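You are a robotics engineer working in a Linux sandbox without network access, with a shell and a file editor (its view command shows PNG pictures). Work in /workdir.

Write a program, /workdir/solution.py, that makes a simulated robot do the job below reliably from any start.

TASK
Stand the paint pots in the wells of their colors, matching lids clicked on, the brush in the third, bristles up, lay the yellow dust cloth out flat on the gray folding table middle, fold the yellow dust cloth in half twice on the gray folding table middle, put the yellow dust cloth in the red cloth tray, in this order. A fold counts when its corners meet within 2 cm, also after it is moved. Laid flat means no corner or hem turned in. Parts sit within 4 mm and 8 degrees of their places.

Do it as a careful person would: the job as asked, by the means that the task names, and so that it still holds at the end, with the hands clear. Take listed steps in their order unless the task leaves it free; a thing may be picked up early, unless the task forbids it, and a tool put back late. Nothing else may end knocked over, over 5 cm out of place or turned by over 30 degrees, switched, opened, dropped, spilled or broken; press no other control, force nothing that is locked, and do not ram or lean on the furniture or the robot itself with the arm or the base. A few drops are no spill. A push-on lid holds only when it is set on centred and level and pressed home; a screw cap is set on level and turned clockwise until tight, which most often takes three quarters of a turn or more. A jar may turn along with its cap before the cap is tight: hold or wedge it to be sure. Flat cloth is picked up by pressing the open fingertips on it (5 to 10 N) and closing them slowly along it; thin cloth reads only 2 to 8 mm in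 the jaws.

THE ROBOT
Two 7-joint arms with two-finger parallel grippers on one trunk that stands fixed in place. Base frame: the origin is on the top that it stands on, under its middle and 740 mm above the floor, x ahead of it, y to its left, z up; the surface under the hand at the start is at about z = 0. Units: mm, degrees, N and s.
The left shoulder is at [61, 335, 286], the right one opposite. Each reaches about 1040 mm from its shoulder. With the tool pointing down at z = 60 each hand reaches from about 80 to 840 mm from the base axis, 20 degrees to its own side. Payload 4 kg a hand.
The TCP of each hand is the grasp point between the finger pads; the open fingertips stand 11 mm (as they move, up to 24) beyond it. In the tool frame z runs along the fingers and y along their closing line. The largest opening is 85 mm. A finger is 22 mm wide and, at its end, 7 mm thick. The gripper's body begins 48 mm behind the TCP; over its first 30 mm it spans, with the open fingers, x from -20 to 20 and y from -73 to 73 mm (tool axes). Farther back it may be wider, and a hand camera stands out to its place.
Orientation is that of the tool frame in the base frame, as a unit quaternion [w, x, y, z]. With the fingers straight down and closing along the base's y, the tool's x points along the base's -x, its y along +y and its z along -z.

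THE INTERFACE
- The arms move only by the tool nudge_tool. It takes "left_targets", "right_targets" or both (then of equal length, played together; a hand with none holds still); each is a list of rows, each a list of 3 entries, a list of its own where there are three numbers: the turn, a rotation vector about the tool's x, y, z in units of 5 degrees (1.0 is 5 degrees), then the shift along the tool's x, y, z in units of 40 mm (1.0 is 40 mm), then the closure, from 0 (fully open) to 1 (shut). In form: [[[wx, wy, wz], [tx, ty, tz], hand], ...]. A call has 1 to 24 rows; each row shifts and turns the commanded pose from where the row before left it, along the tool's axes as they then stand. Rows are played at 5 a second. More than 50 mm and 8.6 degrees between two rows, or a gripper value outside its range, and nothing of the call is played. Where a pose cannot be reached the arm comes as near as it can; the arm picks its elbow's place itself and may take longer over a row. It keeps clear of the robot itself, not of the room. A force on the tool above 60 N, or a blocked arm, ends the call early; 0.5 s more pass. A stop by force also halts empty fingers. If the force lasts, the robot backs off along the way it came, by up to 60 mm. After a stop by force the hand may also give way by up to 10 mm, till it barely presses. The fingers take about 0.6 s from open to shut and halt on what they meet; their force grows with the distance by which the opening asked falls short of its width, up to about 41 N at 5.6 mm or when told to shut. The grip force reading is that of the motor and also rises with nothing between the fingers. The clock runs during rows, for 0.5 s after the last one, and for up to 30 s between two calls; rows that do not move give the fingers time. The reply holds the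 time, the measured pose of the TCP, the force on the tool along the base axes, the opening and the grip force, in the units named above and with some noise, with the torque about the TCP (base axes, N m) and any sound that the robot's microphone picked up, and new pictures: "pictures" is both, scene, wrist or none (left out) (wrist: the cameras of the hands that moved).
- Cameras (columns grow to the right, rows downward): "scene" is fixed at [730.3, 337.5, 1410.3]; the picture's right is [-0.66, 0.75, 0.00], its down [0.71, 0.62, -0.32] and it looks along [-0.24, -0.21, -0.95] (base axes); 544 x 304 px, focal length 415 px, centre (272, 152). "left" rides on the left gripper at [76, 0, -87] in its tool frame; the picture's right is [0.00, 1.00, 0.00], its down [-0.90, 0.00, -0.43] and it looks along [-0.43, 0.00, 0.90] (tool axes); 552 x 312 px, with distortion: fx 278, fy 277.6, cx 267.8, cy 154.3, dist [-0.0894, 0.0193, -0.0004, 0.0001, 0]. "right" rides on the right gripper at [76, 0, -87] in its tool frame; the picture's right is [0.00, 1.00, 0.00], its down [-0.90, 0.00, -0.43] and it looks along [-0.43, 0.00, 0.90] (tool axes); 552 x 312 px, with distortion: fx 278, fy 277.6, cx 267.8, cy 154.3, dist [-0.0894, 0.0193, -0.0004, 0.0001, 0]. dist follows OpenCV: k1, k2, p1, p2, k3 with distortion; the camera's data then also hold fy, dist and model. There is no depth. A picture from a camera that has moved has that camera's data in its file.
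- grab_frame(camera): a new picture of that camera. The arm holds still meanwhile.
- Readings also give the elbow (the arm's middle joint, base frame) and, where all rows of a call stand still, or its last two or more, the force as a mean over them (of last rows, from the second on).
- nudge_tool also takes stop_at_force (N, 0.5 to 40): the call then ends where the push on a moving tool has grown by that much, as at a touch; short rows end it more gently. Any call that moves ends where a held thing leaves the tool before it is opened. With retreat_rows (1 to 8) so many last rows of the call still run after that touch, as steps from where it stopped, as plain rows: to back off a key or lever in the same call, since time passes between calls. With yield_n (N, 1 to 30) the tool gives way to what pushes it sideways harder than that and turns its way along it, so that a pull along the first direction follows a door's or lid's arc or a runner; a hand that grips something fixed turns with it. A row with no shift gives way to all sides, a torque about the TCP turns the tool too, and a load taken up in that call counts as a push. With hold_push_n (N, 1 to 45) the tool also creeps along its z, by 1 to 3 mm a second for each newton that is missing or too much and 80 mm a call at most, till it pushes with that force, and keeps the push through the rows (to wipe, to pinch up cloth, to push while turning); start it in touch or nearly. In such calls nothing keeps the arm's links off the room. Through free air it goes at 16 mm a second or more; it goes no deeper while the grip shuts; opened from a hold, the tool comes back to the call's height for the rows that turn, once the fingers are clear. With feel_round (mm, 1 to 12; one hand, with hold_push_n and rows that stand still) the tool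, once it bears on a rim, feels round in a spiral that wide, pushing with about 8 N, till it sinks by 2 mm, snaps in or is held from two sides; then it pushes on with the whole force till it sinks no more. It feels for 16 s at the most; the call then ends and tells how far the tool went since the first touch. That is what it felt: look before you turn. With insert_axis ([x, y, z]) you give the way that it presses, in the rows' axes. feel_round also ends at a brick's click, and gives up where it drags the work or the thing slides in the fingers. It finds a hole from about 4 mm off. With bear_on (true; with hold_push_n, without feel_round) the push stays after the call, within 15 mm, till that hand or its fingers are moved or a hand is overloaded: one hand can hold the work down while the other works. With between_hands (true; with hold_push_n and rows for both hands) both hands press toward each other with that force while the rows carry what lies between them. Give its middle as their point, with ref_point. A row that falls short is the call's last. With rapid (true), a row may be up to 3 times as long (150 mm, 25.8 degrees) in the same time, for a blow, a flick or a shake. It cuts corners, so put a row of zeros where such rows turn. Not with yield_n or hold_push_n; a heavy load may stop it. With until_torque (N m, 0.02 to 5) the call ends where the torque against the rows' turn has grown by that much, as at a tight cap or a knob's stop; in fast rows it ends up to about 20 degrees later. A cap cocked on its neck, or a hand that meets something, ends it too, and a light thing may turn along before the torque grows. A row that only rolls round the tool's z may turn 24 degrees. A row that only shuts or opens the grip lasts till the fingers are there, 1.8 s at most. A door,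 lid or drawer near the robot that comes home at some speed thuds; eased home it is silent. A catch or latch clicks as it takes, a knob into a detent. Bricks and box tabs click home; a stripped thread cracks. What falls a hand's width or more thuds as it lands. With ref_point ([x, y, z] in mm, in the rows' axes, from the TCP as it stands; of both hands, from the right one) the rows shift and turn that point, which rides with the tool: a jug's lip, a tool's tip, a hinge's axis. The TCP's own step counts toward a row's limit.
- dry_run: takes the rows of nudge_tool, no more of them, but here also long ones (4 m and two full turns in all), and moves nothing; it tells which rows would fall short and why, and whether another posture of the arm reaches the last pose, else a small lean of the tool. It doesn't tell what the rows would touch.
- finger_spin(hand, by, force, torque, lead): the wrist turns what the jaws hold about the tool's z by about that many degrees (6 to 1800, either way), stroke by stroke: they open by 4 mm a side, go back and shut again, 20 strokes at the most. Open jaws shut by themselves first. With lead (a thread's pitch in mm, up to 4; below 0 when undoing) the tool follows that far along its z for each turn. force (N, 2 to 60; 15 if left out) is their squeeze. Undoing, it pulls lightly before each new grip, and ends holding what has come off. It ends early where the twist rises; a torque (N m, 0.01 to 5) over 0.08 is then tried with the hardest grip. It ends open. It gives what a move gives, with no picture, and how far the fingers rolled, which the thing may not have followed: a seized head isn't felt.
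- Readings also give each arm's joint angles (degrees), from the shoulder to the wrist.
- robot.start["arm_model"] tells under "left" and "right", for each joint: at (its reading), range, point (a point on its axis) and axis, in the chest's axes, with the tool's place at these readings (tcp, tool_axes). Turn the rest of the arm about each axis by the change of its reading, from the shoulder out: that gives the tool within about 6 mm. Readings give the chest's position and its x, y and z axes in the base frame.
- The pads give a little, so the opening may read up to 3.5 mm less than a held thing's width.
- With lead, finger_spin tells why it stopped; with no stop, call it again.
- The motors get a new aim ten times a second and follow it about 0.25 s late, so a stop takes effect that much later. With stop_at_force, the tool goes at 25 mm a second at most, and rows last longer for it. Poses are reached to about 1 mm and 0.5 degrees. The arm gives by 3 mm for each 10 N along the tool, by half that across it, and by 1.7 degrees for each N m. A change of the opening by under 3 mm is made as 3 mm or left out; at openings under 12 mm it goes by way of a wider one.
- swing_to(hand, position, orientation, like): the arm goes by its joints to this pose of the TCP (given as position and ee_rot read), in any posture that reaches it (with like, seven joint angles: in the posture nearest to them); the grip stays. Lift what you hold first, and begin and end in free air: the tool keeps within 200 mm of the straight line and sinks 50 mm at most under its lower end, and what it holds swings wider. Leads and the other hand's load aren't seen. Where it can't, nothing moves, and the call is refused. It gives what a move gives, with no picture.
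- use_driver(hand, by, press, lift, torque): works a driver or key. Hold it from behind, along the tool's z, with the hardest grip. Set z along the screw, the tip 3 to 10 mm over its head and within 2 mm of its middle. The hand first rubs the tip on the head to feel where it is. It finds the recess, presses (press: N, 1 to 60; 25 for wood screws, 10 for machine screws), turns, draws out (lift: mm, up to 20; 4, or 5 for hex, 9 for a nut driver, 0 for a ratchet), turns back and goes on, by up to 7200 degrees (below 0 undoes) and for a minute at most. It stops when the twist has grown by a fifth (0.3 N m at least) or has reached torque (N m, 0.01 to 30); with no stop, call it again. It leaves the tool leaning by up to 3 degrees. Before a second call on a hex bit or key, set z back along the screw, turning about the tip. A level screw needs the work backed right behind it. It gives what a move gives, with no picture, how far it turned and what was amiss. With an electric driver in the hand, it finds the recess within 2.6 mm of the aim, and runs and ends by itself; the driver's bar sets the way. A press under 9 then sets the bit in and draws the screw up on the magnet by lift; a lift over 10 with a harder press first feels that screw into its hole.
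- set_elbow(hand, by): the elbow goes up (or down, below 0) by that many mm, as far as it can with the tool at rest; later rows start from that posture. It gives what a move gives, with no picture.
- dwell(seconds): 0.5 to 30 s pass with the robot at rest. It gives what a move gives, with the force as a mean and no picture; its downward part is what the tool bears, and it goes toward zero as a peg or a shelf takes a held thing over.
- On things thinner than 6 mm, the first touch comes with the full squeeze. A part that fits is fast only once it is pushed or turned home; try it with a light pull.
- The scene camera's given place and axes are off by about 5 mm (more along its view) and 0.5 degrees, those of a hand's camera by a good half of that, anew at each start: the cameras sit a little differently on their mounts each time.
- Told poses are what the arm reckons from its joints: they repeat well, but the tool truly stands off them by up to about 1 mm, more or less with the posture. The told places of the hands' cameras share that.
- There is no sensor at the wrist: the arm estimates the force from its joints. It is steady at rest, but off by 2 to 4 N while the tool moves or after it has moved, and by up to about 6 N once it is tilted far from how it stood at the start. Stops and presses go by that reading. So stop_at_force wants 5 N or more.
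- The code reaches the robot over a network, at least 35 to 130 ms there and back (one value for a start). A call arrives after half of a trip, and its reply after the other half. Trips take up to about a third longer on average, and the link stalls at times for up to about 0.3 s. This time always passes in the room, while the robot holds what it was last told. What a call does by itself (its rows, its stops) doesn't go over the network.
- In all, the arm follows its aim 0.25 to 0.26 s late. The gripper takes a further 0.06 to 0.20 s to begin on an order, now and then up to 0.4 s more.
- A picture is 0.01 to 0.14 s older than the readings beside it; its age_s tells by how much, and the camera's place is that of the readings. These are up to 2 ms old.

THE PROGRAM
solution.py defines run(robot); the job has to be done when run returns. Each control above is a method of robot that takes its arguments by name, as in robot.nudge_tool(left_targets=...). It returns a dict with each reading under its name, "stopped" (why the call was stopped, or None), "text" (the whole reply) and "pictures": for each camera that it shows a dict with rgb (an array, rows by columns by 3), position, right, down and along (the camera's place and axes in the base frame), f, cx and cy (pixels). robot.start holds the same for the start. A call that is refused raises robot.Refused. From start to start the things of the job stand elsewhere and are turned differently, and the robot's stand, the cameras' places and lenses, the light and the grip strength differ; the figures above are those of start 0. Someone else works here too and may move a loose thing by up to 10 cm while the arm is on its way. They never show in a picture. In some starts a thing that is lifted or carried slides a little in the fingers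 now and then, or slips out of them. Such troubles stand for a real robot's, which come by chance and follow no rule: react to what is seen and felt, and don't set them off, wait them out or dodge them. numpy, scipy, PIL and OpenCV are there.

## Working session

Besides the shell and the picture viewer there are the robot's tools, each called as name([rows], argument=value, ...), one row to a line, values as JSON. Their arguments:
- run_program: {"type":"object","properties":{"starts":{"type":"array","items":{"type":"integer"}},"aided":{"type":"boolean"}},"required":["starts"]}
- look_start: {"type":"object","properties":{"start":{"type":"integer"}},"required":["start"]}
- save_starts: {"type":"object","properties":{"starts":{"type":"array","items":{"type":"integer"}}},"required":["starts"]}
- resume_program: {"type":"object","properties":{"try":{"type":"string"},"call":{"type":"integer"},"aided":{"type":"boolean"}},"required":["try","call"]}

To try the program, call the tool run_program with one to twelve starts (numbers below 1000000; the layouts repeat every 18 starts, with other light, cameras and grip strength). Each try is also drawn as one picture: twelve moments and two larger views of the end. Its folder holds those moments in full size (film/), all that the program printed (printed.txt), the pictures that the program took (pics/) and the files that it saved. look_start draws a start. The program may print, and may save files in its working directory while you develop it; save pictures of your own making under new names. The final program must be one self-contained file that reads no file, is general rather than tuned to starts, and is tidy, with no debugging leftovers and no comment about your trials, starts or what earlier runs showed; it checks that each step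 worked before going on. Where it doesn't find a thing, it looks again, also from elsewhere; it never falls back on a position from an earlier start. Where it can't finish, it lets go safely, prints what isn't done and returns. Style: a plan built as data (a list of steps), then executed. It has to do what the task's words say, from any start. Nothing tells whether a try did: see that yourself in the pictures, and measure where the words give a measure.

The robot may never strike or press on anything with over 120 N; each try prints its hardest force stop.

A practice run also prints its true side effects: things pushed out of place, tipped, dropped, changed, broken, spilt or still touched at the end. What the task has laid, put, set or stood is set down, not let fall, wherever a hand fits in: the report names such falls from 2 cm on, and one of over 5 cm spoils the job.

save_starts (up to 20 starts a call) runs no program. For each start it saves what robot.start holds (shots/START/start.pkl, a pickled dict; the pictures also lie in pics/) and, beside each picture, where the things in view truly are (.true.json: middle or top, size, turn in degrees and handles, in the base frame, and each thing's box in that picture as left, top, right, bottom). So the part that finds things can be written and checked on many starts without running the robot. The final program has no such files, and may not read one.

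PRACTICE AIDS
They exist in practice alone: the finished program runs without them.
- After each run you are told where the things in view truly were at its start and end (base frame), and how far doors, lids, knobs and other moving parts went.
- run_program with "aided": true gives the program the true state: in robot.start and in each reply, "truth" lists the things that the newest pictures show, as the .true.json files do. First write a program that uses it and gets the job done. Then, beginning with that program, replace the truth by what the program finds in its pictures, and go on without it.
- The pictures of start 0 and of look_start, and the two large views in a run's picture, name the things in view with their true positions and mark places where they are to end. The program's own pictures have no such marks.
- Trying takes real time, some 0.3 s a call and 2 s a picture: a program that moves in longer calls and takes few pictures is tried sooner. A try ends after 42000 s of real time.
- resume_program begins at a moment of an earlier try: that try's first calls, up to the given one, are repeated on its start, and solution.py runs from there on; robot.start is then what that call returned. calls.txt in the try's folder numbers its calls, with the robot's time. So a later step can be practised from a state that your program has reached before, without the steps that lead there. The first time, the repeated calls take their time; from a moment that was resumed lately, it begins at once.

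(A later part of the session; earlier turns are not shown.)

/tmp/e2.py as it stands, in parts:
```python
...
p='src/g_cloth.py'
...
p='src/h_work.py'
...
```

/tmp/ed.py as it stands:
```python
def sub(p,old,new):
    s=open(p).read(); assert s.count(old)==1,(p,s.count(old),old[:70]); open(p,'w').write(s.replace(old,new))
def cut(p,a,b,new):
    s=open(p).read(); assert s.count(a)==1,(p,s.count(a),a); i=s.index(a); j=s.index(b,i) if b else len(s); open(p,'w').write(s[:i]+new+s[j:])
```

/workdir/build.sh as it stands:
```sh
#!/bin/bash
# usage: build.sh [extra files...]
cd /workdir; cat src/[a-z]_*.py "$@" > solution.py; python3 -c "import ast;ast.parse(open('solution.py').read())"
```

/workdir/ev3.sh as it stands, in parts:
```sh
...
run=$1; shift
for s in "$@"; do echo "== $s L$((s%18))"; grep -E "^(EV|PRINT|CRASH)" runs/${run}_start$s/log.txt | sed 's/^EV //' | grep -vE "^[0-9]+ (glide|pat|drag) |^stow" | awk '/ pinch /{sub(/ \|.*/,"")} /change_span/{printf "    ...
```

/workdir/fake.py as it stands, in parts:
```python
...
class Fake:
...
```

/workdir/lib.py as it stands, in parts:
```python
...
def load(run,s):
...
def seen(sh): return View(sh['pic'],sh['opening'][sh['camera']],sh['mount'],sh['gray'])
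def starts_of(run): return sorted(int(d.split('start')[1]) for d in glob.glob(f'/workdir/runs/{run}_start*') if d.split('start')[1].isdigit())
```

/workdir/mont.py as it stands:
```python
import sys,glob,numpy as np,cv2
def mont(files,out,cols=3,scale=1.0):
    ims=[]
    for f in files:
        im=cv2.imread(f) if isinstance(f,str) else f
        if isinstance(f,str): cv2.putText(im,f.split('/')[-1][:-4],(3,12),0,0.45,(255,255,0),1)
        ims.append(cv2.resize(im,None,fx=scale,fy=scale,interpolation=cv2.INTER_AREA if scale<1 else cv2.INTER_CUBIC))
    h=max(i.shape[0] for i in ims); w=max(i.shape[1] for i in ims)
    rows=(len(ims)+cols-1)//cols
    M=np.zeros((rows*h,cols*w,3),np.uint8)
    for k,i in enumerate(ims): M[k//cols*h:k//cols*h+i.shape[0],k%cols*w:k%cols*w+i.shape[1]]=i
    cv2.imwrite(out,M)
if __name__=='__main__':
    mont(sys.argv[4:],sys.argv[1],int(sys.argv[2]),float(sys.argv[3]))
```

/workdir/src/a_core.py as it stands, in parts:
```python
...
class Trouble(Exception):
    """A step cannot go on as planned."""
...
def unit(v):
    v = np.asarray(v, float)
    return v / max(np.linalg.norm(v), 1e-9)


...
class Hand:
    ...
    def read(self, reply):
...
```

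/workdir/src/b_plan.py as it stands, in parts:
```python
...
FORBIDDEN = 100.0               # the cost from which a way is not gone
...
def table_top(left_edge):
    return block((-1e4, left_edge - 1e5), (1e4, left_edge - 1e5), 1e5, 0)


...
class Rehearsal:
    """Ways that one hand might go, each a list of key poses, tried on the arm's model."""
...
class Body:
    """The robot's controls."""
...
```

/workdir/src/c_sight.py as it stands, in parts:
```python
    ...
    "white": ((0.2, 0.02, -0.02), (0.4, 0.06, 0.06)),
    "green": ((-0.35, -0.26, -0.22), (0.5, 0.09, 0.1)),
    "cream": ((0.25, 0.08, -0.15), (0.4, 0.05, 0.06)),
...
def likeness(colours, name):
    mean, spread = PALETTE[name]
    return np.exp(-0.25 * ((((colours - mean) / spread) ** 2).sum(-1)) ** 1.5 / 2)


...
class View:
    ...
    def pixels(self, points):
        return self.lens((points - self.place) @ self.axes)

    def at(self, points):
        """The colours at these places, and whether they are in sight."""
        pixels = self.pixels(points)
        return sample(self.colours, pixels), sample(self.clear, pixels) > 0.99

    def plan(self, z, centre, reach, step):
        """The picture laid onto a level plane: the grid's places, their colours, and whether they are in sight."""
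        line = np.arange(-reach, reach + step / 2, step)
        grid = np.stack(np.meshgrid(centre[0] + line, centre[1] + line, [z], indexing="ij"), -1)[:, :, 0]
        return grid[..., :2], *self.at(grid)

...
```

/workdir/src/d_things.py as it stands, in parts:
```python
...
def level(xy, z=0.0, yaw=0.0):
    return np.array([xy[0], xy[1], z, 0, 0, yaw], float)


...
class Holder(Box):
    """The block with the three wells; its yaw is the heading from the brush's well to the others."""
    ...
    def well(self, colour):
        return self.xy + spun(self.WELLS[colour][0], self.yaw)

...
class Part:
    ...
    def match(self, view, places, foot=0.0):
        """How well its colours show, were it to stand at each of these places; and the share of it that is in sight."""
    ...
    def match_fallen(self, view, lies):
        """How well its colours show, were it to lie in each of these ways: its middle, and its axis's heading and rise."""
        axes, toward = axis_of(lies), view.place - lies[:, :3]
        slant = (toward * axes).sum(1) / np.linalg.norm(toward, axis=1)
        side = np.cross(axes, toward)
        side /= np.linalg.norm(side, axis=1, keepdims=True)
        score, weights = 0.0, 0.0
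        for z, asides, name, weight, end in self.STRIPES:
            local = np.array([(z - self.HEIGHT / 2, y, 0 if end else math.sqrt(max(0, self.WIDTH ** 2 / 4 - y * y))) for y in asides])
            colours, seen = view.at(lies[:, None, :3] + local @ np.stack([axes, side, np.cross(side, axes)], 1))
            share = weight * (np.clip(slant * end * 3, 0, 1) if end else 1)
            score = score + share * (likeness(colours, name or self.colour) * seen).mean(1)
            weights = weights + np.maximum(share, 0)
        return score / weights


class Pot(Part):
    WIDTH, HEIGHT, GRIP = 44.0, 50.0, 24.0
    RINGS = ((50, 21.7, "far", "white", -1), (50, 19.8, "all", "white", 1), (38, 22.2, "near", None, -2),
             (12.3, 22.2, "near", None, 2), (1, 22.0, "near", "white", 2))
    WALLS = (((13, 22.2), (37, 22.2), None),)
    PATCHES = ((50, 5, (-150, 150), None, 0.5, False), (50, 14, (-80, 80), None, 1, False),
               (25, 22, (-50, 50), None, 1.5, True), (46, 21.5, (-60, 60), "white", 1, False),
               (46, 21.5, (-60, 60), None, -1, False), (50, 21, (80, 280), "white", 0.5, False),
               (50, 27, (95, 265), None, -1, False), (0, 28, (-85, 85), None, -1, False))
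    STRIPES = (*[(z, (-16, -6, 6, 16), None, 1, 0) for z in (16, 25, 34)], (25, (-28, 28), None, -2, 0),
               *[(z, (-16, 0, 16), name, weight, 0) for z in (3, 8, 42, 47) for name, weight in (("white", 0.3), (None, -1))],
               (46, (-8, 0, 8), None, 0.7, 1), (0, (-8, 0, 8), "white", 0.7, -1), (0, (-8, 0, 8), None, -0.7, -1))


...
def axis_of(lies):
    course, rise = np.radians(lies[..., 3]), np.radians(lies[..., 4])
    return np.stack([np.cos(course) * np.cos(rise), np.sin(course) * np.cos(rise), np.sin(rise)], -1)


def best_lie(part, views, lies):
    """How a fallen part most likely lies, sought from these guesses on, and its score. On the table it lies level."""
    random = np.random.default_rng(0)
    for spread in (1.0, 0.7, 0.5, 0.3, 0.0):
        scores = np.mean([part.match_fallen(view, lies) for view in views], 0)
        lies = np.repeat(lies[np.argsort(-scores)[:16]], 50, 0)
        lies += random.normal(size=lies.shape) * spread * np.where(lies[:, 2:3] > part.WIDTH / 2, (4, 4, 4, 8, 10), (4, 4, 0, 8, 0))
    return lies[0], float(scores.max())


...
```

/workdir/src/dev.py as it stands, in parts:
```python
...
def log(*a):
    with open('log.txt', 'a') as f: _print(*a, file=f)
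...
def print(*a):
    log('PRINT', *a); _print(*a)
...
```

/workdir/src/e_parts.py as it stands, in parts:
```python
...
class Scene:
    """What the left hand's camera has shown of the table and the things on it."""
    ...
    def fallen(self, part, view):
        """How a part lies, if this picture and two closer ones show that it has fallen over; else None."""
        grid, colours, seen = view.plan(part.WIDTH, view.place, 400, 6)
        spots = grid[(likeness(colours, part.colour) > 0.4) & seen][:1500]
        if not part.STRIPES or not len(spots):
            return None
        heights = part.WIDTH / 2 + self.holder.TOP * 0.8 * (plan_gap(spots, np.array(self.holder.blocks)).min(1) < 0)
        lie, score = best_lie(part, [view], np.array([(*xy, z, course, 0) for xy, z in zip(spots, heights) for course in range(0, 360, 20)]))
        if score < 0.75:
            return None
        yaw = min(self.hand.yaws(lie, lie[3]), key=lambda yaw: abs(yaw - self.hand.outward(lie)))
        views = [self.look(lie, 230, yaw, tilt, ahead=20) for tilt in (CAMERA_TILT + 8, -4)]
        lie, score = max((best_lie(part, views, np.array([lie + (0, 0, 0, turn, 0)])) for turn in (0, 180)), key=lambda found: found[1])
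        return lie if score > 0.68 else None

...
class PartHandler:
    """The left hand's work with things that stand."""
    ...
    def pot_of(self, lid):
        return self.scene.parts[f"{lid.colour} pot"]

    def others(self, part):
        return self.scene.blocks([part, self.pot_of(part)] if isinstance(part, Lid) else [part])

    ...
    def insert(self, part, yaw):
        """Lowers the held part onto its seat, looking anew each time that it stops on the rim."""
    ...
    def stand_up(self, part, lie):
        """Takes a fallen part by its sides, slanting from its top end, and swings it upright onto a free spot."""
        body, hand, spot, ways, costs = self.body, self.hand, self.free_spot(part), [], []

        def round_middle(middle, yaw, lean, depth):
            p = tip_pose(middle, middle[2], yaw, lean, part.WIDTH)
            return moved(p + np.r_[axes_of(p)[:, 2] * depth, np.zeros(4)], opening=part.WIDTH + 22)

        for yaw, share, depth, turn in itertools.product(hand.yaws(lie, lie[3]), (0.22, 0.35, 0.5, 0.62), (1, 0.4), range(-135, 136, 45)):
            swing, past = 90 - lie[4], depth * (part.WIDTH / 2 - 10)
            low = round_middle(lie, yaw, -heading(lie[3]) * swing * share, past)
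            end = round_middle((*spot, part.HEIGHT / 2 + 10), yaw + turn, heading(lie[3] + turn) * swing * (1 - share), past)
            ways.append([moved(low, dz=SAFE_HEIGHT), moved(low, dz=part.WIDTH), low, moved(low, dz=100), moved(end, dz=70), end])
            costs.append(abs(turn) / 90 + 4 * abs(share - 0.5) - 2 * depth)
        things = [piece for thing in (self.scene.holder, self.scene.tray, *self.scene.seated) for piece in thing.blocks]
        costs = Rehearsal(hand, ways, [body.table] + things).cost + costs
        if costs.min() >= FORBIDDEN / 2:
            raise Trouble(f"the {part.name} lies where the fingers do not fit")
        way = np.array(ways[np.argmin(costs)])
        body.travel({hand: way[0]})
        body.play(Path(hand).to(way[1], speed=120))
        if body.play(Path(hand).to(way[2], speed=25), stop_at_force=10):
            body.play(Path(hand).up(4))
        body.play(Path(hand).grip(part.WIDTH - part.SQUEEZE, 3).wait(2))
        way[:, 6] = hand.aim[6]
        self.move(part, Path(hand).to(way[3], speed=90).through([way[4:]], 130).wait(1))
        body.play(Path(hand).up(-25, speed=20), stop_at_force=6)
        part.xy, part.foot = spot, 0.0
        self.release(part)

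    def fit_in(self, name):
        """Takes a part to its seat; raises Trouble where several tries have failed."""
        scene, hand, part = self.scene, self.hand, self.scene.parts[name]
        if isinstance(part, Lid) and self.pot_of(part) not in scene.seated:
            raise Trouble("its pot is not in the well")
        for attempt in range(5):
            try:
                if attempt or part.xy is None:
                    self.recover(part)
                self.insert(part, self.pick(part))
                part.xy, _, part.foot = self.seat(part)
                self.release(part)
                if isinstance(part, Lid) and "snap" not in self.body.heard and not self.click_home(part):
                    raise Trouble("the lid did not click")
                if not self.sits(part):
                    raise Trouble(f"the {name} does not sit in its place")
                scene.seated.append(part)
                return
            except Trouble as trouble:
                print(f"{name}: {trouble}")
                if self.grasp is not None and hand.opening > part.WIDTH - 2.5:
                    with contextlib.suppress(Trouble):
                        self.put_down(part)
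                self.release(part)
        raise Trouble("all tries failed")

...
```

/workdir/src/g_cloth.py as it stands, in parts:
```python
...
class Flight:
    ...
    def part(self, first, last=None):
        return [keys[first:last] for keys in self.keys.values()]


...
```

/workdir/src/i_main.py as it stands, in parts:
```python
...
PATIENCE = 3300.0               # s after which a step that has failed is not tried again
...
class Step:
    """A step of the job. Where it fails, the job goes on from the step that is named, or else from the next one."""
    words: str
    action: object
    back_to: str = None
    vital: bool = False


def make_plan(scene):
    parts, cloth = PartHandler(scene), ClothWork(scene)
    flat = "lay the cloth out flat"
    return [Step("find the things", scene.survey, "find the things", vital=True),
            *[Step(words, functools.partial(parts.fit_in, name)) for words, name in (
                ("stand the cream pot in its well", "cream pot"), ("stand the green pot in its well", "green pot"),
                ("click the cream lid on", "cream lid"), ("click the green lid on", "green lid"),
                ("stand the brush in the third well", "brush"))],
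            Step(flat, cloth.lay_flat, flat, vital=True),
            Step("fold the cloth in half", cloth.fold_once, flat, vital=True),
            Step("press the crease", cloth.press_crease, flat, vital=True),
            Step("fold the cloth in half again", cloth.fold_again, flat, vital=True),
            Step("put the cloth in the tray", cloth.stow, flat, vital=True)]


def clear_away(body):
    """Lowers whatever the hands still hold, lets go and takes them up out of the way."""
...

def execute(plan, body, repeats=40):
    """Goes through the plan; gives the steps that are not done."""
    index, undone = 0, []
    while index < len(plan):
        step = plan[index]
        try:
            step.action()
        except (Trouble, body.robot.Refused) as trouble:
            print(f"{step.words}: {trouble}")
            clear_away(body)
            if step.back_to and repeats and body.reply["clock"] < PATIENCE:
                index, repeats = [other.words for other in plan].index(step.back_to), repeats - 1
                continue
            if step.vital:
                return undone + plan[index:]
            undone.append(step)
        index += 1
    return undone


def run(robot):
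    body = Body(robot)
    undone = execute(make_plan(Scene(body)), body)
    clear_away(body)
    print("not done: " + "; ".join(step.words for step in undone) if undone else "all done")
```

```bash
cd /workdir
for s in 110 111 112 113 114 115 116 117 118 119 121 122; do echo "== $s"; grep -E "^(EV|PRINT|CRASH)" runs/029_start$s/log.txt | sed 's/^EV //; s/\.0,/,/g; s/\.0\]/]/g; s/  */ /g; s/^PRINT/P/' | awk '!(/^lie/ && $0 ~ / 1 \[/ && $0 !~ /\] 0\.(7[5-9]|[89])/)' | uniq | cut -c1-110 | head -16; done
```

```text
== 110
P cream pot: TOPPLED
P cream pot: the cream pot is not where it was
lie cream pot 1 [528. 418. 22. 132. 0.] 0.77 ([526, 415, 22], 90, 39.0)
lie cream pot 2 [527. 416. 22. 124. 0.] 0.72 ([526, 415, 22], 90, 39.0)
lie cream pot 2 [527. 417. 22. 304. 0.] 0.72 ([526, 415, 22], 90, 39.0)
stood cream pot 114 ([550, 433, 25], 180, -22.0)
P cream lid: the cream lid does not go into its place
CAP
== 111
P green pot: TOPPLED
lie green pot 1 [448. 183. 22. 84. 0.] 0.97 ([446, 183, 22], 90, -2.0)
lie green pot 2 [444. 184. 22. 93. 0.] 0.91 ([446, 183, 22], 90, -2.0)
lie green pot 2 [446. 183. 22. 264. 0.] 0.87 ([446, 183, 22], 90, -2.0)
P green pot: the green pot slipped from the fingers
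P brush: TOPPLED
lie brush 1 [452. 224. 10. 92. 0.] 0.88 ([452, 223, 11], 91, -9.0)
lie brush 2 [451. 222. 10. 90. 0.] 0.9 ([452, 223, 11], 91, -9.0)
lie brush 2 [448. 203. 10. 255. 0.] 0.28 ([452, 223, 11], 91, -9.0)
stood brush 265 ([450, 183, 46], 0, 78.0)
P all done
== 112
P cream pot: TOPPLED
lie cream pot 1 [462. 283. 22. 57. 0.] 0.76 ([594, 177, 35], 64, -31.0)
lie cream pot 2 [460. 294. 22. 45. 0.] 0.38 ([594, 177, 35], 64, -31.0)
lie cream pot 2 [460. 294. 22. 223. 0.] 0.29 ([594, 177, 35], 64, -31.0)
lie cream pot 1 [592. 179. 44. 96. 24.] 0.76 ([594, 177, 35], 64, -31.0)
lie cream pot 2 [593. 176. 36. 92. 26.] 0.76 ([594, 177, 35], 64, -31.0)
lie cream pot 2 [598. 184. 38. 274. 46.] 0.39 ([594, 177, 35], 64, -31.0)
P cream pot: the cream pot slipped from the fingers
lie cream pot 1 [594. 172. 30. 94. 22.] 0.76 ([593, 177, 35], 63, -31.0)
lie cream pot 2 [591. 176. 36. 94. 28.] 0.76 ([593, 177, 35], 63, -31.0)
lie cream pot 2 [593. 174. 33. 275. -18.] 0.6 ([593, 177, 35], 63, -31.0)
P cream pot: the cream pot slipped from the fingers
lie cream pot 1 [594. 173. 37. 94. 20.] 0.75 ([594, 175, 35], 66, -22.0)
lie cream pot 2 [593. 175. 37. 89. 25.] 0.77 ([594, 175, 35], 66, -22.0)
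lie cream pot 2 [594. 172. 34. 272. -20.] 0.63 ([594, 175, 35], 66, -22.0)
stood cream pot 169 ([599, 345, 25], 0, -45.0)
== 113
P cream pot: TOPPLED
lie cream pot 1 [546. 386. 22. 186. 0.] 0.8 ([547, 383, 22], 90, -83.0)
lie cream pot 2 [547. 385. 22. 181. 0.] 0.8 ([547, 383, 22], 90, -83.0)
lie cream pot 2 [547. 385. 22. 361. 0.] 0.77 ([547, 383, 22], 90, -83.0)
stood cream pot 102 ([552, 384, 25], 0, -53.0)
P brush: TOPPLED
lie brush 1 [417. 198. 10. 155. 0.] 0.93 ([416, 197, 11], 91, -55.0)
lie brush 2 [419. 198. 10. 155. 0.] 0.89 ([416, 197, 11], 91, -55.0)
lie brush 2 [435. 186. 10. 316. 0.] 0.3 ([416, 197, 11], 91, -55.0)
P brush: the brush lies where the fingers do not fit
lie brush 1 [416. 198. 10. 160. 0.] 0.94 ([416, 197, 11], 91, -55.0)
lie brush 2 [418. 196. 10. 162. 0.] 0.89 ([416, 197, 11], 91, -55.0)
lie brush 2 [425. 193. 10. 339. 0.] 0.23 ([416, 197, 11], 91, -55.0)
P brush: the brush lies where the fingers do not fit
lie brush 1 [416. 197. 10. 159. 0.] 0.92 ([416, 197, 11], 91, -55.0)
lie brush 2 [417. 196. 10. 159. 0.] 0.9 ([416, 197, 11], 91, -55.0)
== 114
P green pot: TOPPLED
lie green pot 1 [427. 302. 22. 350. 0.] 0.78 ([425, 301, 25], 0, -154.0)
lie green pot 2 [423. 297. 22. 365. 0.] 0.71 ([425, 301, 25], 0, -154.0)
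lie green pot 2 [423. 297. 22. 545. 0.] 0.6 ([425, 301, 25], 0, -154.0)
P green pot: the green pot slipped from the fingers
lie green pot 1 [334. 361. 22. 128. 0.] 0.89 ([335, 360, 22], 90, 40.0)
lie green pot 2 [335. 359. 22. 130. 0.] 0.87 ([335, 360, 22], 90, 40.0)
lie green pot 2 [333. 361. 22. 309. 0.] 0.94 ([335, 360, 22], 90, 40.0)
P green pot: the green pot slipped from the fingers
lie green pot 1 [355. 300. 22. 124. 0.] 0.94 ([357, 299, 22], 90, 30.0)
lie green pot 2 [356. 299. 22. 123. 0.] 0.89 ([357, 299, 22], 90, 30.0)
lie green pot 2 [355. 300. 22. 298. 0.] 0.95 ([357, 299, 22], 90, 30.0)
P green pot: the green pot slipped from the fingers
P brush: TOPPLED
lie brush 1 [358. 292. 10. 171. 0.] 0.89 ([359, 291, 11], 91, -77.0)
lie brush 2 [362. 290. 10. 169. 0.] 0.89 ([359, 291, 11], 91, -77.0)
== 115
P cream pot: TOPPLED
lie cream pot 1 [589. 180. 33. 126. 28.] 0.8 ([589, 181, 36], 58, -33.0)
lie cream pot 2 [590. 181. 34. 125. 30.] 0.79 ([589, 181, 36], 58, -33.0)
lie cream pot 2 [595. 177. 32. 309. -12.] 0.61 ([589, 181, 36], 58, -33.0)
stood cream pot 87 ([581, 342, 25], 0, -43.0)
P brush: TOPPLED
lie brush 1 [359. 291. 10. 169. 0.] 0.87 ([359, 291, 11], 91, 74.0)
lie brush 2 [360. 291. 10. 165. 0.] 0.9 ([359, 291, 11], 91, 74.0)
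lie brush 2 [368. 289. 10. 349. 0.] 0.24 ([359, 291, 11], 91, 74.0)
P brush: the brush lies where the fingers do not fit
lie brush 1 [360. 291. 10. 166. 0.] 0.88 ([359, 291, 11], 91, 74.0)
lie brush 2 [358. 291. 10. 168. 0.] 0.89 ([359, 291, 11], 91, 74.0)
lie brush 2 [369. 289. 10. 349. 0.] 0.24 ([359, 291, 11], 91, 74.0)
P brush: the brush lies where the fingers do not fit
lie brush 1 [359. 292. 10. 165. 0.] 0.89 ([359, 291, 11], 91, 74.0)
lie brush 2 [359. 291. 10. 168. 0.] 0.89 ([359, 291, 11], 91, 74.0)
== 116
P cream pot: TOPPLED
lie cream pot 1 [598. 411. 22. 260. 0.] 0.81 ([599, 411, 22], 90, 169.0)
lie cream pot 2 [602. 410. 22. 261. 0.] 0.72 ([599, 411, 22], 90, 169.0)
lie cream pot 2 [602. 410. 22. 441. 0.] 0.71 ([599, 411, 22], 90, 169.0)
stood cream pot 100 ([601, 414, 25], 0, 115.0)
P brush: TOPPLED
lie brush 1 [380. 202. 10. 233. 0.] 0.88 ([380, 203, 11], 91, -30.0)
lie brush 2 [381. 203. 10. 233. 0.] 0.9 ([380, 203, 11], 91, -30.0)
lie brush 2 [385. 210. 10. 414. 0.] 0.22 ([380, 203, 11], 91, -30.0)
stood brush 246 ([403, 236, 46], 0, -110.0)
P all done
== 117
P cream pot: the cream pot slipped from the fingers
P green pot: TOPPLED
lie green pot 1 [346. 243. 22. 235. 0.] 0.94 ([347, 242, 22], 90, -35.0)
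lie green pot 2 [347. 242. 22. 237. 0.] 0.88 ([347, 242, 22], 90, -35.0)
lie green pot 2 [348. 242. 22. 417. 0.] 0.86 ([347, 242, 22], 90, -35.0)
stood green pot 133 ([350, 243, 25], 0, -66.0)
P brush: TOPPLED
lie brush 1 [324. 157. 10. 225. 0.] 0.87 ([324, 157, 11], 91, -43.0)
lie brush 2 [324. 157. 10. 221. 0.] 0.9 ([324, 157, 11], 91, -43.0)
lie brush 2 [330. 164. 10. 406. 0.] 0.23 ([324, 157, 11], 91, -43.0)
stood brush 260 ([351, 186, 46], 0, -112.0)
P brush: the brush slipped from the fingers
lie brush 1 [431. 0. 10. -5. 0.] 0.83 ([431, -1, 11], 91, 80.0)
lie brush 2 [430. 1. 10. -0. 0.] 0.83 ([431, -1, 11], 91, 80.0)
lie brush 2 [419. -3. 10. 201. 0.] 0.18 ([431, -1, 11], 91, 80.0)
P brush: the brush lies where the fingers do not fit
== 118
P cream pot: TOPPLED
P brush: TOPPLED
lie brush 1 [426. 202. 10. 228. 0.] 0.89 ([427, 203, 11], 91, 137.0)
lie brush 2 [428. 206. 10. 229. 0.] 0.9 ([427, 203, 11], 91, 137.0)
lie brush 2 [432. 210. 10. 413. 0.] 0.25 ([427, 203, 11], 91, 137.0)
stood brush 207 ([453, 236, 46], 0, -144.0)
P all done
== 119
P cream pot: TOPPLED
lie cream pot 1 [691. 477. 22. 232. 0.] 0.75 ([689, 480, 22], 90, 138.0)
lie cream pot 2 [690. 479. 22. 234. 0.] 0.73 ([689, 480, 22], 90, 138.0)
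lie cream pot 2 [690. 478. 22. 413. 0.] 0.72 ([689, 480, 22], 90, 138.0)
stood cream pot 115 ([690, 485, 25], 0, 179.0)
P cream pot: the cream pot slipped from the fingers
P brush: TOPPLED
lie brush 1 [418. 265. 10. 212. 0.] 0.87 ([417, 267, 11], 91, -56.0)
lie brush 2 [416. 267. 10. 204. 0.] 0.86 ([417, 267, 11], 91, -56.0)
lie brush 2 [425. 271. 10. 392. 0.] 0.23 ([417, 267, 11], 91, -56.0)
stood brush 289 ([450, 285, 46], 0, -95.0)
P all done
== 121
P green pot: TOPPLED
lie green pot 1 [443. 304. 22. 198. 0.] 0.99 ([443, 304, 22], 90, -72.0)
lie green pot 2 [443. 303. 22. 197. 0.] 0.92 ([443, 304, 22], 90, -72.0)
lie green pot 2 [444. 303. 22. 381. 0.] 0.9 ([443, 304, 22], 90, -72.0)
stood green pot 138 ([449, 282, 25], 0, -39.0)
P brush: TOPPLED
lie brush 1 [413. 176. 10. 196. 0.] 0.92 ([413, 177, 11], 91, -74.0)
lie brush 2 [416. 177. 10. 192. 0.] 0.93 ([413, 177, 11], 91, -74.0)
lie brush 2 [422. 179. 10. 375. 0.] 0.24 ([413, 177, 11], 91, -74.0)
stood brush 292 ([451, 185, 46], 0, -96.0)
P all done
== 122
P cream pot: TOPPLED
P cream pot: the cream pot was not found
P cream pot: the cream pot is not where it was
P cream pot: the cream pot was not found
P cream pot: the cream pot is not where it was
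P stand the cream pot in its well: all tries failed
P green pot: the green pot does not go into its place
lie green pot 1 [398. 314. 22. 193. 0.] 0.75 ([400, 314, 25], 0, 146.0)
P green pot: the green pot does not go into its place
lie green pot 1 [450. 354. 22. 20. 0.] 0.76 ([451, 354, 25], 0, 147.0)
lie green pot 2 [449. 357. 22. -3. 0.] 0.7 ([451, 354, 25], 0, 147.0)
lie green pot 2 [451. 355. 22. 178. 0.] 0.66 ([451, 354, 25], 0, 147.0)
stood green pot 312 ([450, 351, 22], 90, 177.0)
P green pot: the green pot is not where it was
lie green pot 1 [452. 352. 22. 264. 0.] 0.92 ([450, 351, 22], 90, 177.0)
lie green pot 2 [451. 351. 22. 268. 0.] 0.87 ([450, 351, 22], 90, 177.0)
```

```bash
cd /workdir; python3 - <<'EOF'
from lib import *
prev=None
for sh in load('029',122):
    T=sh['truth']; r=[(k[:9],[int(v) for v in T[k]['centre']],T[k]['tilt']) for k in('pot holder','cream paint pot') if k in T]
    if r!=prev and len(r)==2: print(sh['n'],round(sh['clock']),sh['tag'][:24],r); prev=r
EOF
grep -nE "stand_up|move<stand" -A1 runs/029_start111/log.txt | grep -v "^--" | cut -c1-175 | head -14; grep -nE "stand_up|move<stand" -A1 runs/029_start112/log.txt | grep -v "^--" | cut -c1-175 | head -14
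```

```text
0 8 look<survey<execute [('pot holde', [600, 134, 11], 0), ('cream pai', [520, 325, 25], 0)]
10 56 look<seek<recover [('pot holde', [600, 134, 11], 0), ('cream pai', [591, 126, 36], 61)]
41 183 sight<insert<toppling [('pot holde', [600, 134, 11], 0), ('cream pai', [595, 126, 35], 65)]
42 191 sight<insert<toppling [('pot holde', [649, 134, 11], 0), ('cream pai', [646, 128, 35], 66)]
64 260 sight<insert<toppling [('pot holde', [703, 136, 11], 0), ('cream pai', [700, 129, 35], 66)]
121:[111.5] go<travel<stand_up rows 7 real 8  
122-     l 444.3 190.2 159.4 -87.1 2.5 -44.4 65.6 | err 0.4 -0.5 0.5 -0.4 | F 0.9 -2.0 0.4 | T -0.22 -0.04 -0.00 | q -17 31 -7 118 -54 54 140
123:[113.0] stand_up<_stood<recover rows 4 real 4  
124-     l 444.0 190.7 72.8 -87.2 2.3 -44.6 65.6 | err 0.1 0.0 -0.1 -0.5 | F 0.1 0.2 -0.1 | T -0.07 0.14 -0.10 | q -18 44 -9 120 -62 44 154
125:[115.4] stand_up<_stood<recover rows 9 real 6 {'stop_at_force': 10} 
126-     l 444.4 190.9 28.9 -87.1 2.5 -44.4 65.6 | err 0.5 0.2 0.0 -0.4 | F 1.6 -0.9 1.3 | T -0.23 -0.07 -0.29 | q -20 50 -11 119 -66 40 161
127:[118.0] stand_up<_stood<recover rows 5 real 9  
128-     l 444.5 191.1 28.7 -87.1 2.5 -44.4 43.2 | err 0.6 0.4 -0.2 -0.4 | F 1.7 -0.6 1.9 | T -0.21 -0.01 -0.32 | q -20 50 -11 119 -66 40 161
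129:[123.4] move<stand_up<_stood rows 22 real 22  stopped in row 22 (left hand): the force on the tool passed its limit at 67 N (the readings are from after the
130-     l 450.4 175.7 66.6 -85.2 -0.8 33.7 43.2 | err 0.7 -1.7 24.7 1.5 | F 2.0 0.3 2.1 | T -0.40 0.02 0.04 | q 61 52 36 94 0 60 54
286:[249.6] go<travel<stand_up rows 7 real 6  
287-     l 450.5 239.6 157.6 -89.9 0.4 -45.0 42.1 | err -0.4 0.2 0.6 0.0 | F 2.1 -0.3 0.9 | T -0.26 0.02 -0.08 | q -27 34 -12 112 -44 58 138
288:[251.2] stand_up<_stood<recover rows 5 real 4  
289-     l 451.3 239.4 47.2 -90.0 0.2 -45.2 42.1 | err 0.4 -0.0 0.2 -0.1 | F 0.2 0.5 1.8 | T 0.10 0.01 -0.07 | q -28 50 -13 114 -49 45 152
101:[85.8] go<travel<stand_up rows 24 real 15  
102-     l 592.3 185.3 179.5 92.2 1.2 -31.9 67.1 | err -0.5 0.3 -0.5 -0.2 | F -1.4 -0.2 0.2 | T -0.40 -0.15 0.07 | q 17 41 33 85 -56 75 -58
104:[89.0] stand_up<_stood<recover rows 4 real 3  
105-     l 592.8 185.8 93.5 92.0 1.2 -31.8 67.1 | err -0.0 0.8 -0.5 -0.3 | F 0.5 2.2 0.0 | T -0.21 -0.27 -0.05 | q -1 46 2 89 -43 54 -61
106:[91.3] stand_up<_stood<recover rows 9 real 6 {'stop_at_force': 10} 
107-     l 592.8 185.5 49.1 92.0 1.2 -31.8 67.1 | err -0.0 0.5 -0.9 -0.3 | F 0.4 0.4 0.8 | T -0.08 -0.05 -0.13 | q -2 50 1 90 -45 50 -57
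108:[94.6] stand_up<_stood<recover rows 5 real 11  
109-     l 592.8 185.6 49.1 92.0 1.2 -31.8 43.2 | err -0.0 0.6 -0.9 -0.3 | F -0.1 0.4 4.0 | T -0.04 0.04 -0.14 | q -2 51 1 90 -45 50 -57
110:[95.9] move<stand_up<_stood rows 18 real 5  stopped in row 4 (left hand): the held thing left the tool; the commanded pose is now the measured one
111-     l 592.3 184.9 110.4 92.2 1.4 -31.8 38.7 | err -8.5 -149.8 61.0 -0.2 | F -1.6 1.3 -0.2 | T -0.30 -0.36 0.22 | q -1 44 3 88 -42 56 -63
141:[119.3] go<travel<stand_up rows 24 real 16  
142-     l 590.6 185.0 180.3 93.4 1.9 -31.1 66.0 | err -0.3 0.1 0.1 -0.2 | F 0.7 0.8 -0.8 | T -0.03 -0.23 0.02 | q 17 40 32 86 -55 73 -60
144:[121.9] stand_up<_stood<recover rows 4 real 4  
145-     l 590.4 184.8 94.4 93.5 1.9 -31.1 66.0 | err -0.5 -0.1 0.2 -0.1 | F -0.5 1.2 1.2 | T -0.28 -0.13 -0.10 | q 11 46 22 90 -56 62 -54
```

```bash
cd /workdir; cat > t_fall2.py <<'EOF'
import sys
from lib import *
ims=[]; pairs=[]
for s in starts_of('029'):
    S=load('029',s); L=[l for l in open(f'runs/029_start{s}/log.txt') if l.startswith('EV lie') and re.match(r'EV lie [a-z ]+ 2 ',l)][::2]
    F=[i for i,sh in enumerate(S) if 'fallen' in sh['tag'] or sh['tag'].startswith('look<<listcomp>')][::2]
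    for i,l in zip(F,L):
        if 'pot' in l:
            m=re.match(r'EV lie (\w+) pot 2 \[(.*?)\] (\S+) \((\[.*\]), (\d+), (.*)\)',l); pairs.append((s,m[1],np.array([float(v) for v in m[2].split()]),eval(m[4]),int(m[5]),S[i],S[i+1]))
pickle.dump(pairs,open('/tmp/pairs.pk','wb'))
for s,c,lie,true,tilt,*shots in pairs:
    for sh in shots:
        v=seen(sh); p=v.pixels(np.array(true,float)).round().astype(int); im=np.pad(np.clip(v.light[...,::-1]*120,0,255).astype('u1'),((60,60),(60,60),(0,0)))[p[1]+5:p[1]+115,p[0]+5:p[0]+115]
        im=cv2.resize(im,(176,176),interpolation=cv2.INTER_CUBIC); cv2.putText(im,f'{s} t{tilt}',(3,12),0,.45,(0,0,255),1); ims.append(im)
mont(ims,'v/a.png',8); print(len(pairs))
EOF
python3 t_fall2.py
```

```text
17
```

View /workdir/v/a.png

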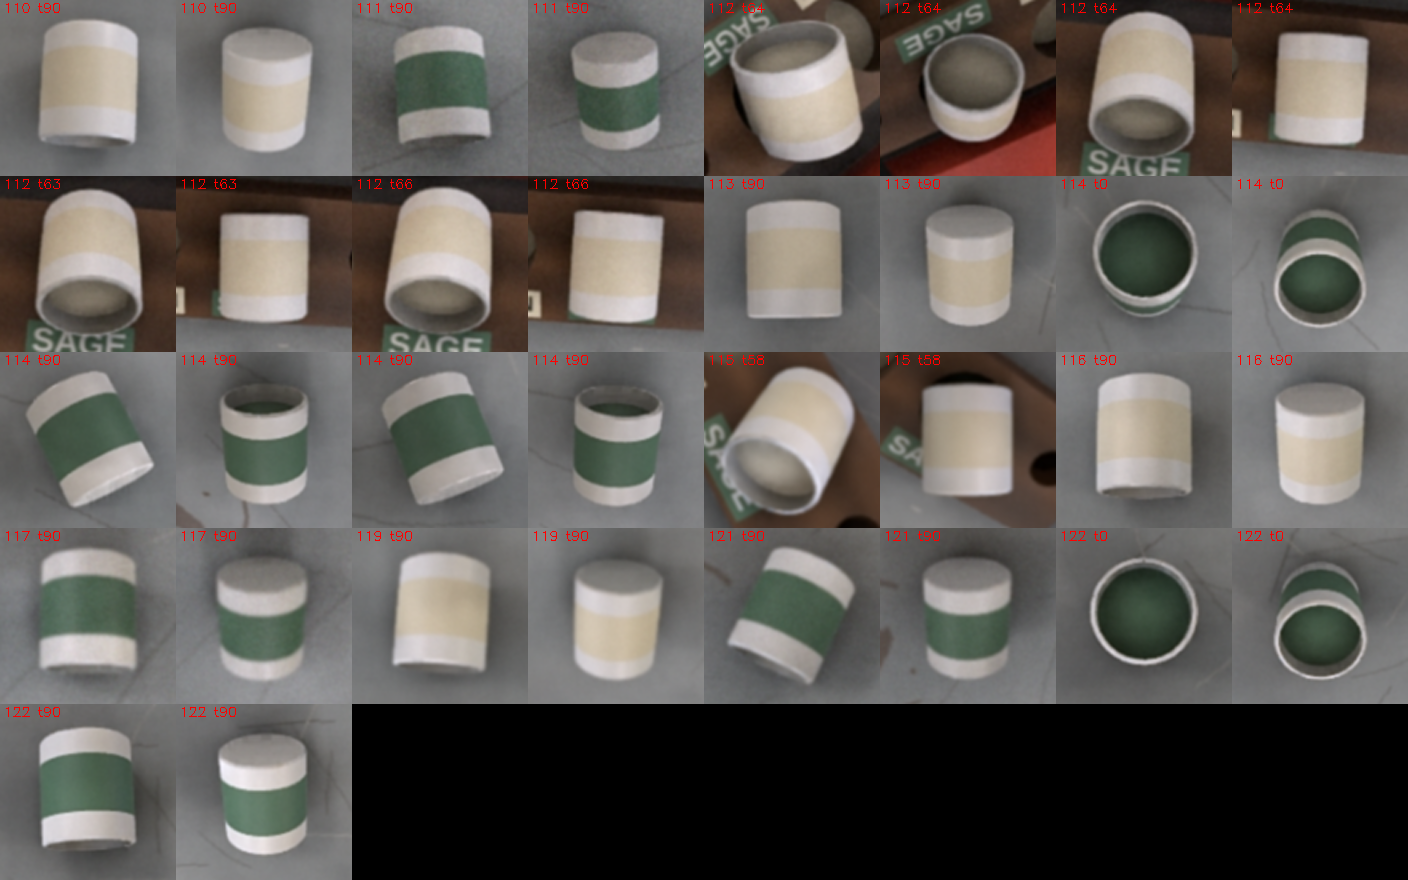

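```bash
cd /workdir; python3 - <<'EOF'
import sys; sys.path.insert(0,'/tmp')
from ed import *
d='src/d_things.py'; c='src/c_sight.py'
sub(c,'''    "green": ((-0.35''','''    "shadow": ((-0.85, 0.0, -0.08), (0.45, 0.3, 0.3)),
    "green": ((-0.35''')
sub(d,'(46, (-8, 0, 8), None, 0.7, 1), (0, (-8, 0, 8), "white", 0.7, -1), (0, (-8, 0, 8), None, -0.7, -1))','(50, (-10, 0, 10), "shadow", 1, 1), (0, (-10, 0, 10), "white", 1, -1), (0, (-10, 0, 10), "shadow", -1, -1))')
EOF
cat > t_fall3.py <<'EOF'
from lib import *
for s,c,lie,true,tilt,*shots in pickle.load(open('/tmp/pairs.pk','rb')):
    V=[seen(sh) for sh in shots]; p=Pot('p',c); R=[best_lie(p,V,np.array([lie+(0,0,0,t,0)])) for t in(0,180)]
    near=lie[:2]+np.mgrid[-24:25:3,-24:25:3].reshape(2,-1).T
    up=max(np.mean([p.match(v,near,foot)[0] for v in V],0).max() for foot in(0,22))
    a=axis_of(R[0][0]); sh=[round(float(v.at(R[0][0][:3]+a*25*np.sign((v.place-lie[:3])@a))[0][0]),2) for v in V]
    print(s,c,tilt,[(int(l[3]%360),int(l[4]),round(x,2)) for l,x in R],'up %.2f'%up,sh,[round(float(unit(v.place-lie[:3])@a),2) for v in V])
EOF
python3 t_fall3.py
```

```text
110 cream 90 [(126, 0, 0.73), (304, 0, 0.68)] up 0.58 [-0.02, 0.19] [0.24, -0.47]
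111 green 90 [(85, 0, 0.93), (268, 0, 0.84)] up 0.51 [-0.47, 0.1] [0.23, -0.48]
112 cream 64 [(20, 0, 0.38), (225, 0, 0.34)] up 0.56 [0.44, -0.24] [-0.2, 0.38]
112 cream 64 [(94, 23, 0.76), (275, -16, 0.57)] up 0.47 [-0.28, 0.41] [0.63, -0.09]
112 cream 63 [(93, 27, 0.76), (277, -9, 0.57)] up 0.44 [-0.21, 0.39] [0.66, -0.06]
112 cream 66 [(89, 23, 0.76), (266, -8, 0.58)] up 0.44 [-0.26, 0.45] [0.61, -0.12]
113 cream 90 [(185, 0, 0.78), (0, 0, 0.77)] up 0.60 [-0.33, 0.05] [0.09, -0.47]
114 green 0 [(5, 0, 0.68), (186, 0, 0.58)] up 0.84 [-0.08, -0.5] [-0.09, 0.47]
114 green 90 [(130, 0, 0.76), (309, 0, 0.96)] up 0.62 [-0.04, -0.75] [0.22, -0.46]
114 green 90 [(121, 0, 0.79), (298, 0, 0.96)] up 0.59 [-0.0, -0.5] [0.23, -0.47]
115 cream 58 [(125, 30, 0.75), (304, -5, 0.64)] up 0.48 [0.2, 0.44] [0.68, 0.0]
116 cream 90 [(259, 0, 0.73), (81, 0, 0.68)] up 0.57 [-0.14, 0.1] [0.25, -0.46]
117 green 90 [(236, 0, 0.85), (57, 0, 0.86)] up 0.54 [-0.02, -0.03] [0.22, -0.48]
119 cream 90 [(232, 0, 0.72), (50, 0, 0.71)] up 0.56 [-0.1, 0.02] [0.23, -0.48]
121 green 90 [(199, 0, 0.9), (18, 0, 0.89)] up 0.55 [-0.1, -0.03] [0.22, -0.47]
122 green 0 [(337, 0, 0.67), (152, 0, 0.64)] up 0.88 [-0.37, -0.29] [-0.03, 0.35]
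122 green 90 [(267, 0, 0.89), (85, 0, 0.82)] up 0.50 [-0.25, 0.18] [0.24, -0.47]
```

```bash
cd /workdir; python3 - <<'EOF'
import sys; sys.path.insert(0,'/tmp')
from ed import *
d='src/d_things.py'; c='src/c_sight.py'; e='src/e_parts.py'; m='src/i_main.py'
sub(c,'((-0.85, 0.0, -0.08), (0.45, 0.3, 0.3))','((-0.7, 0.0, -0.08), (0.27, 0.3, 0.3))')
sub(d,'np.clip(slant * end * 3, 0, 1)','np.clip(slant * end * 5 - 1.2, 0, 1)')
sub(d,'''    """How a fallen part most likely lies, sought from these guesses on, and its score. On the table it lies level."""''',
'''    """How a fallen part most likely lies, sought from these guesses on; and its score, or 0 if it looks more like standing."""''')
sub(d,'''    return lies[0], float(scores.max())
''','''    near = lies[0, :2] + np.mgrid[-32:33:4, -32:33:4].reshape(2, -1).T
    standing = max(np.mean([part.match(view, near, foot)[0] for view in views], 0).max() for foot in (0, Holder.TOP))
    return lies[0], float(scores.max() * (scores.max() > standing))
''')
sub(e,'''        spots = grid[(likeness(colours, part.colour) > 0.4) & seen][:1500]
''','''        spots = grid[(likeness(colours, part.colour) > 0.4) & seen][:1500]
        for other in self.parts.values():
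            if other is not part and other.xy is not None:
                spots = spots[np.linalg.norm(spots - other.xy, axis=1) > other.WIDTH / 2 + 8]
''')
sub(e,"if score < 0.75:","if score < 0.66:")
sub(e,"if score > 0.68 else None","if score > 0.64 else None")
sub(e,"(0.22, 0.35, 0.5, 0.62)","(0.08, 0.22, 0.35, 0.5, 0.62)")
cut(e,"        things = [piece for thing in (self.scene.holder, self.scene.tray, *self.scene.seated)","        if costs.min() >= FORBIDDEN / 2:","        costs = Rehearsal(hand, ways, [body.table] + self.others(part)).cost + costs\n")
sub(e,'''        if isinstance(part, Lid) and self.pot_of(part) not in scene.seated:
            raise Trouble("its pot is not in the well")
        for attempt in range(5):''','''        for attempt in range(7):''')
sub(m,'''    """A step of the job. Where it fails, the job goes on from the step that is named, or else from the next one."""''','''    """A step of the job. Where it fails, the job goes back to the step that is named; with none, it ends there."""''')
sub(m,"    vital: bool = False\n","")
s=open(m).read().replace(", vital=True","");open(m,'w').write(s)
cut(m,"def execute(plan","def run(",'''def execute(plan, body, repeats=40):
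    """Goes through the plan; gives the steps that are not done."""
    index = 0
    while index < len(plan):
        step = plan[index]
        try:
            step.action()
            index += 1
        except (Trouble, body.robot.Refused) as trouble:
            print(f"{step.words}: {trouble}")
            clear_away(body)
            if not step.back_to or not repeats or body.reply["clock"] > PATIENCE:
                break
            index, repeats = [other.words for other in plan].index(step.back_to), repeats - 1
    return plan[index:]


''')
EOF
python3 t_fall3.py; python3 t_fall.py 029:122 | cut -c1-110; python3 - <<'EOF'
import lib,numpy as np,time
from fake import Fake
M={}; exec(''.join(open(f).read() for f in sorted(__import__('glob').glob('src/[a-z]_*.py'))),M); globals().update({k:v for k,v in M.items() if k[0]!='_'})
for n in (2,5,7):
  for name,xy,z,rise in(('brush',(359,291),10,0),('cream pot',(480,280),22,0)):
    out=[]
    for course in range(120,241,20):
        r=Fake(n,M); b=Body(r); sc=Scene(b); T=r.T; hc=np.array(T['pot holder']['centre'][:2]); sc.middle=hc-(400,34); b.table=table_top(sc.middle[1]+450)
        sc.holder.xy=hc; sc.tray.xy=np.array(T['red cloth tray']['centre'][:2]); sc.tray.yaw=T['red cloth tray']['yaw']
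        P=PartHandler(sc); t=time.time(); p=sc.parts[name]; p.SQUEEZE=0
        try: P.stand_up(p,np.array([*(xy or sc.holder.well('green')),z,course,rise],float)); out.append(f"{r.r['clock']:.0f}s")
        except Trouble as e: out.append(str(e)[-12:])
    print(n,name,z,p.xy,out,round(time.time()-t,1))
EOF
```

```text
110 cream 90 [(125, 0, 0.77), (306, 0, 0.68)] up 0.58 [0.01, 0.2] [0.24, -0.47]
111 green 90 [(85, 0, 0.96), (271, 0, 0.88)] up 0.51 [-0.49, 0.09] [0.23, -0.48]
112 cream 64 [(21, 0, 0.0), (224, 0, 0.0)] up 0.56 [0.44, -0.22] [-0.2, 0.38]
112 cream 64 [(92, 23, 0.76), (275, -11, 0.58)] up 0.47 [-0.25, 0.1] [0.62, -0.1]
112 cream 63 [(93, 22, 0.75), (274, -13, 0.61)] up 0.44 [-0.32, 0.32] [0.6, -0.13]
112 cream 66 [(90, 22, 0.75), (269, -6, 0.6)] up 0.44 [-0.21, 0.3] [0.59, -0.14]
113 cream 90 [(181, 0, 0.82), (0, 0, 0.74)] up 0.60 [0.27, 0.04] [0.09, -0.47]
114 green 0 [(5, 0, 0.0), (184, 0, 0.0)] up 0.84 [-0.08, -0.5] [-0.09, 0.47]
114 green 90 [(130, 0, 0.81), (310, 0, 0.97)] up 0.62 [0.44, -0.61] [0.22, -0.46]
114 green 90 [(118, 0, 0.85), (301, 0, 0.97)] up 0.59 [0.29, -0.45] [0.23, -0.47]
115 cream 58 [(126, 30, 0.73), (306, -12, 0.71)] up 0.48 [0.19, 0.28] [0.68, -0.0]
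116 cream 90 [(261, 0, 0.77), (80, 0, 0.69)] up 0.57 [-0.12, 0.09] [0.25, -0.46]
117 green 90 [(236, 0, 0.92), (56, 0, 0.85)] up 0.54 [-0.0, -0.03] [0.22, -0.48]
119 cream 90 [(234, 0, 0.77), (52, 0, 0.69)] up 0.56 [-0.09, 0.02] [0.23, -0.48]
121 green 90 [(200, 0, 0.96), (20, 0, 0.89)] up 0.55 [-0.07, -0.03] [0.22, -0.47]
122 green 0 [(357, 0, 0.0), (157, 0, 0.0)] up 0.88 [-0.38, -0.52] [-0.07, 0.43]
122 green 90 [(268, 0, 0.92), (88, 0, 0.83)] up 0.50 [-0.19, 0.15] [0.24, -0.47]
029 122 0 surv c 0.00 up0.83 | g 0.00 up0.78 | b 0.00 up0.90
029 122 1 surv c 0.00 up0.82 | g 0.00 up0.86 | b 0.00 up0.95
029 122 2 surv c 0.71 up0.42 [656,148,34,260,15] true ([520,325,25.0],0) | g 0.00 up0.98 | b 0.00 up0.94
029 122 10 seek c 0.70 up0.62 [595,126,51,179,16] true ([591,126,36.0],61) | g 0.00 up0.97 | b 0.55 up0.35
029 122 11 seek c 0.68 up0.54 [595,126,41,2,-17] true ([591,126,36.0],61) | g 0.00 up0.75 | b 0.00 up0.90
029 122 12 seek c 0.65 up0.59 [614,125,38,10,28] true ([591,126,36.0],61) | g 0.00 up0.86 | b 0.00 up0.95
029 122 13 seek c 0.71 up0.49 [597,127,36,355,-12] true ([591,126,36.0],61) | g 0.00 up0.96 | b 0.00 up0.95
029 122 14 seek c 0.62 up0.54 [604,120,30,-2,5] true ([591,126,36.0],61) | g 0.00 up0.90 | b 0.42 up0.25
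2 brush 10 [350. 234.] ['17s', 's do not fit', 's do not fit', 's do not fit', 's do not fit', '24s', '18s'] 0.4
2 cream pot 22 [350. 234.] ['25s', '17s', 's do not fit', 's do not fit', '25s', '25s', '20s'] 0.6
5 brush 10 [450. 184.] ['18s', 's do not fit', 's do not fit', 's do not fit', 's do not fit', '25s', '23s'] 0.6
5 cream pot 22 [450. 184.] ['25s', '23s', 's do not fit', 's do not fit', '25s', '25s', '21s'] 0.4
7 brush 10 [400. 284.] ['17s', 's do not fit', 's do not fit', 's do not fit', 's do not fit', 's do not fit', '23s'] 0.6
7 cream pot 22 [400. 284.] ['25s', '17s', 's do not fit', 's do not fit', '25s', '25s', '20s'] 0.5
```

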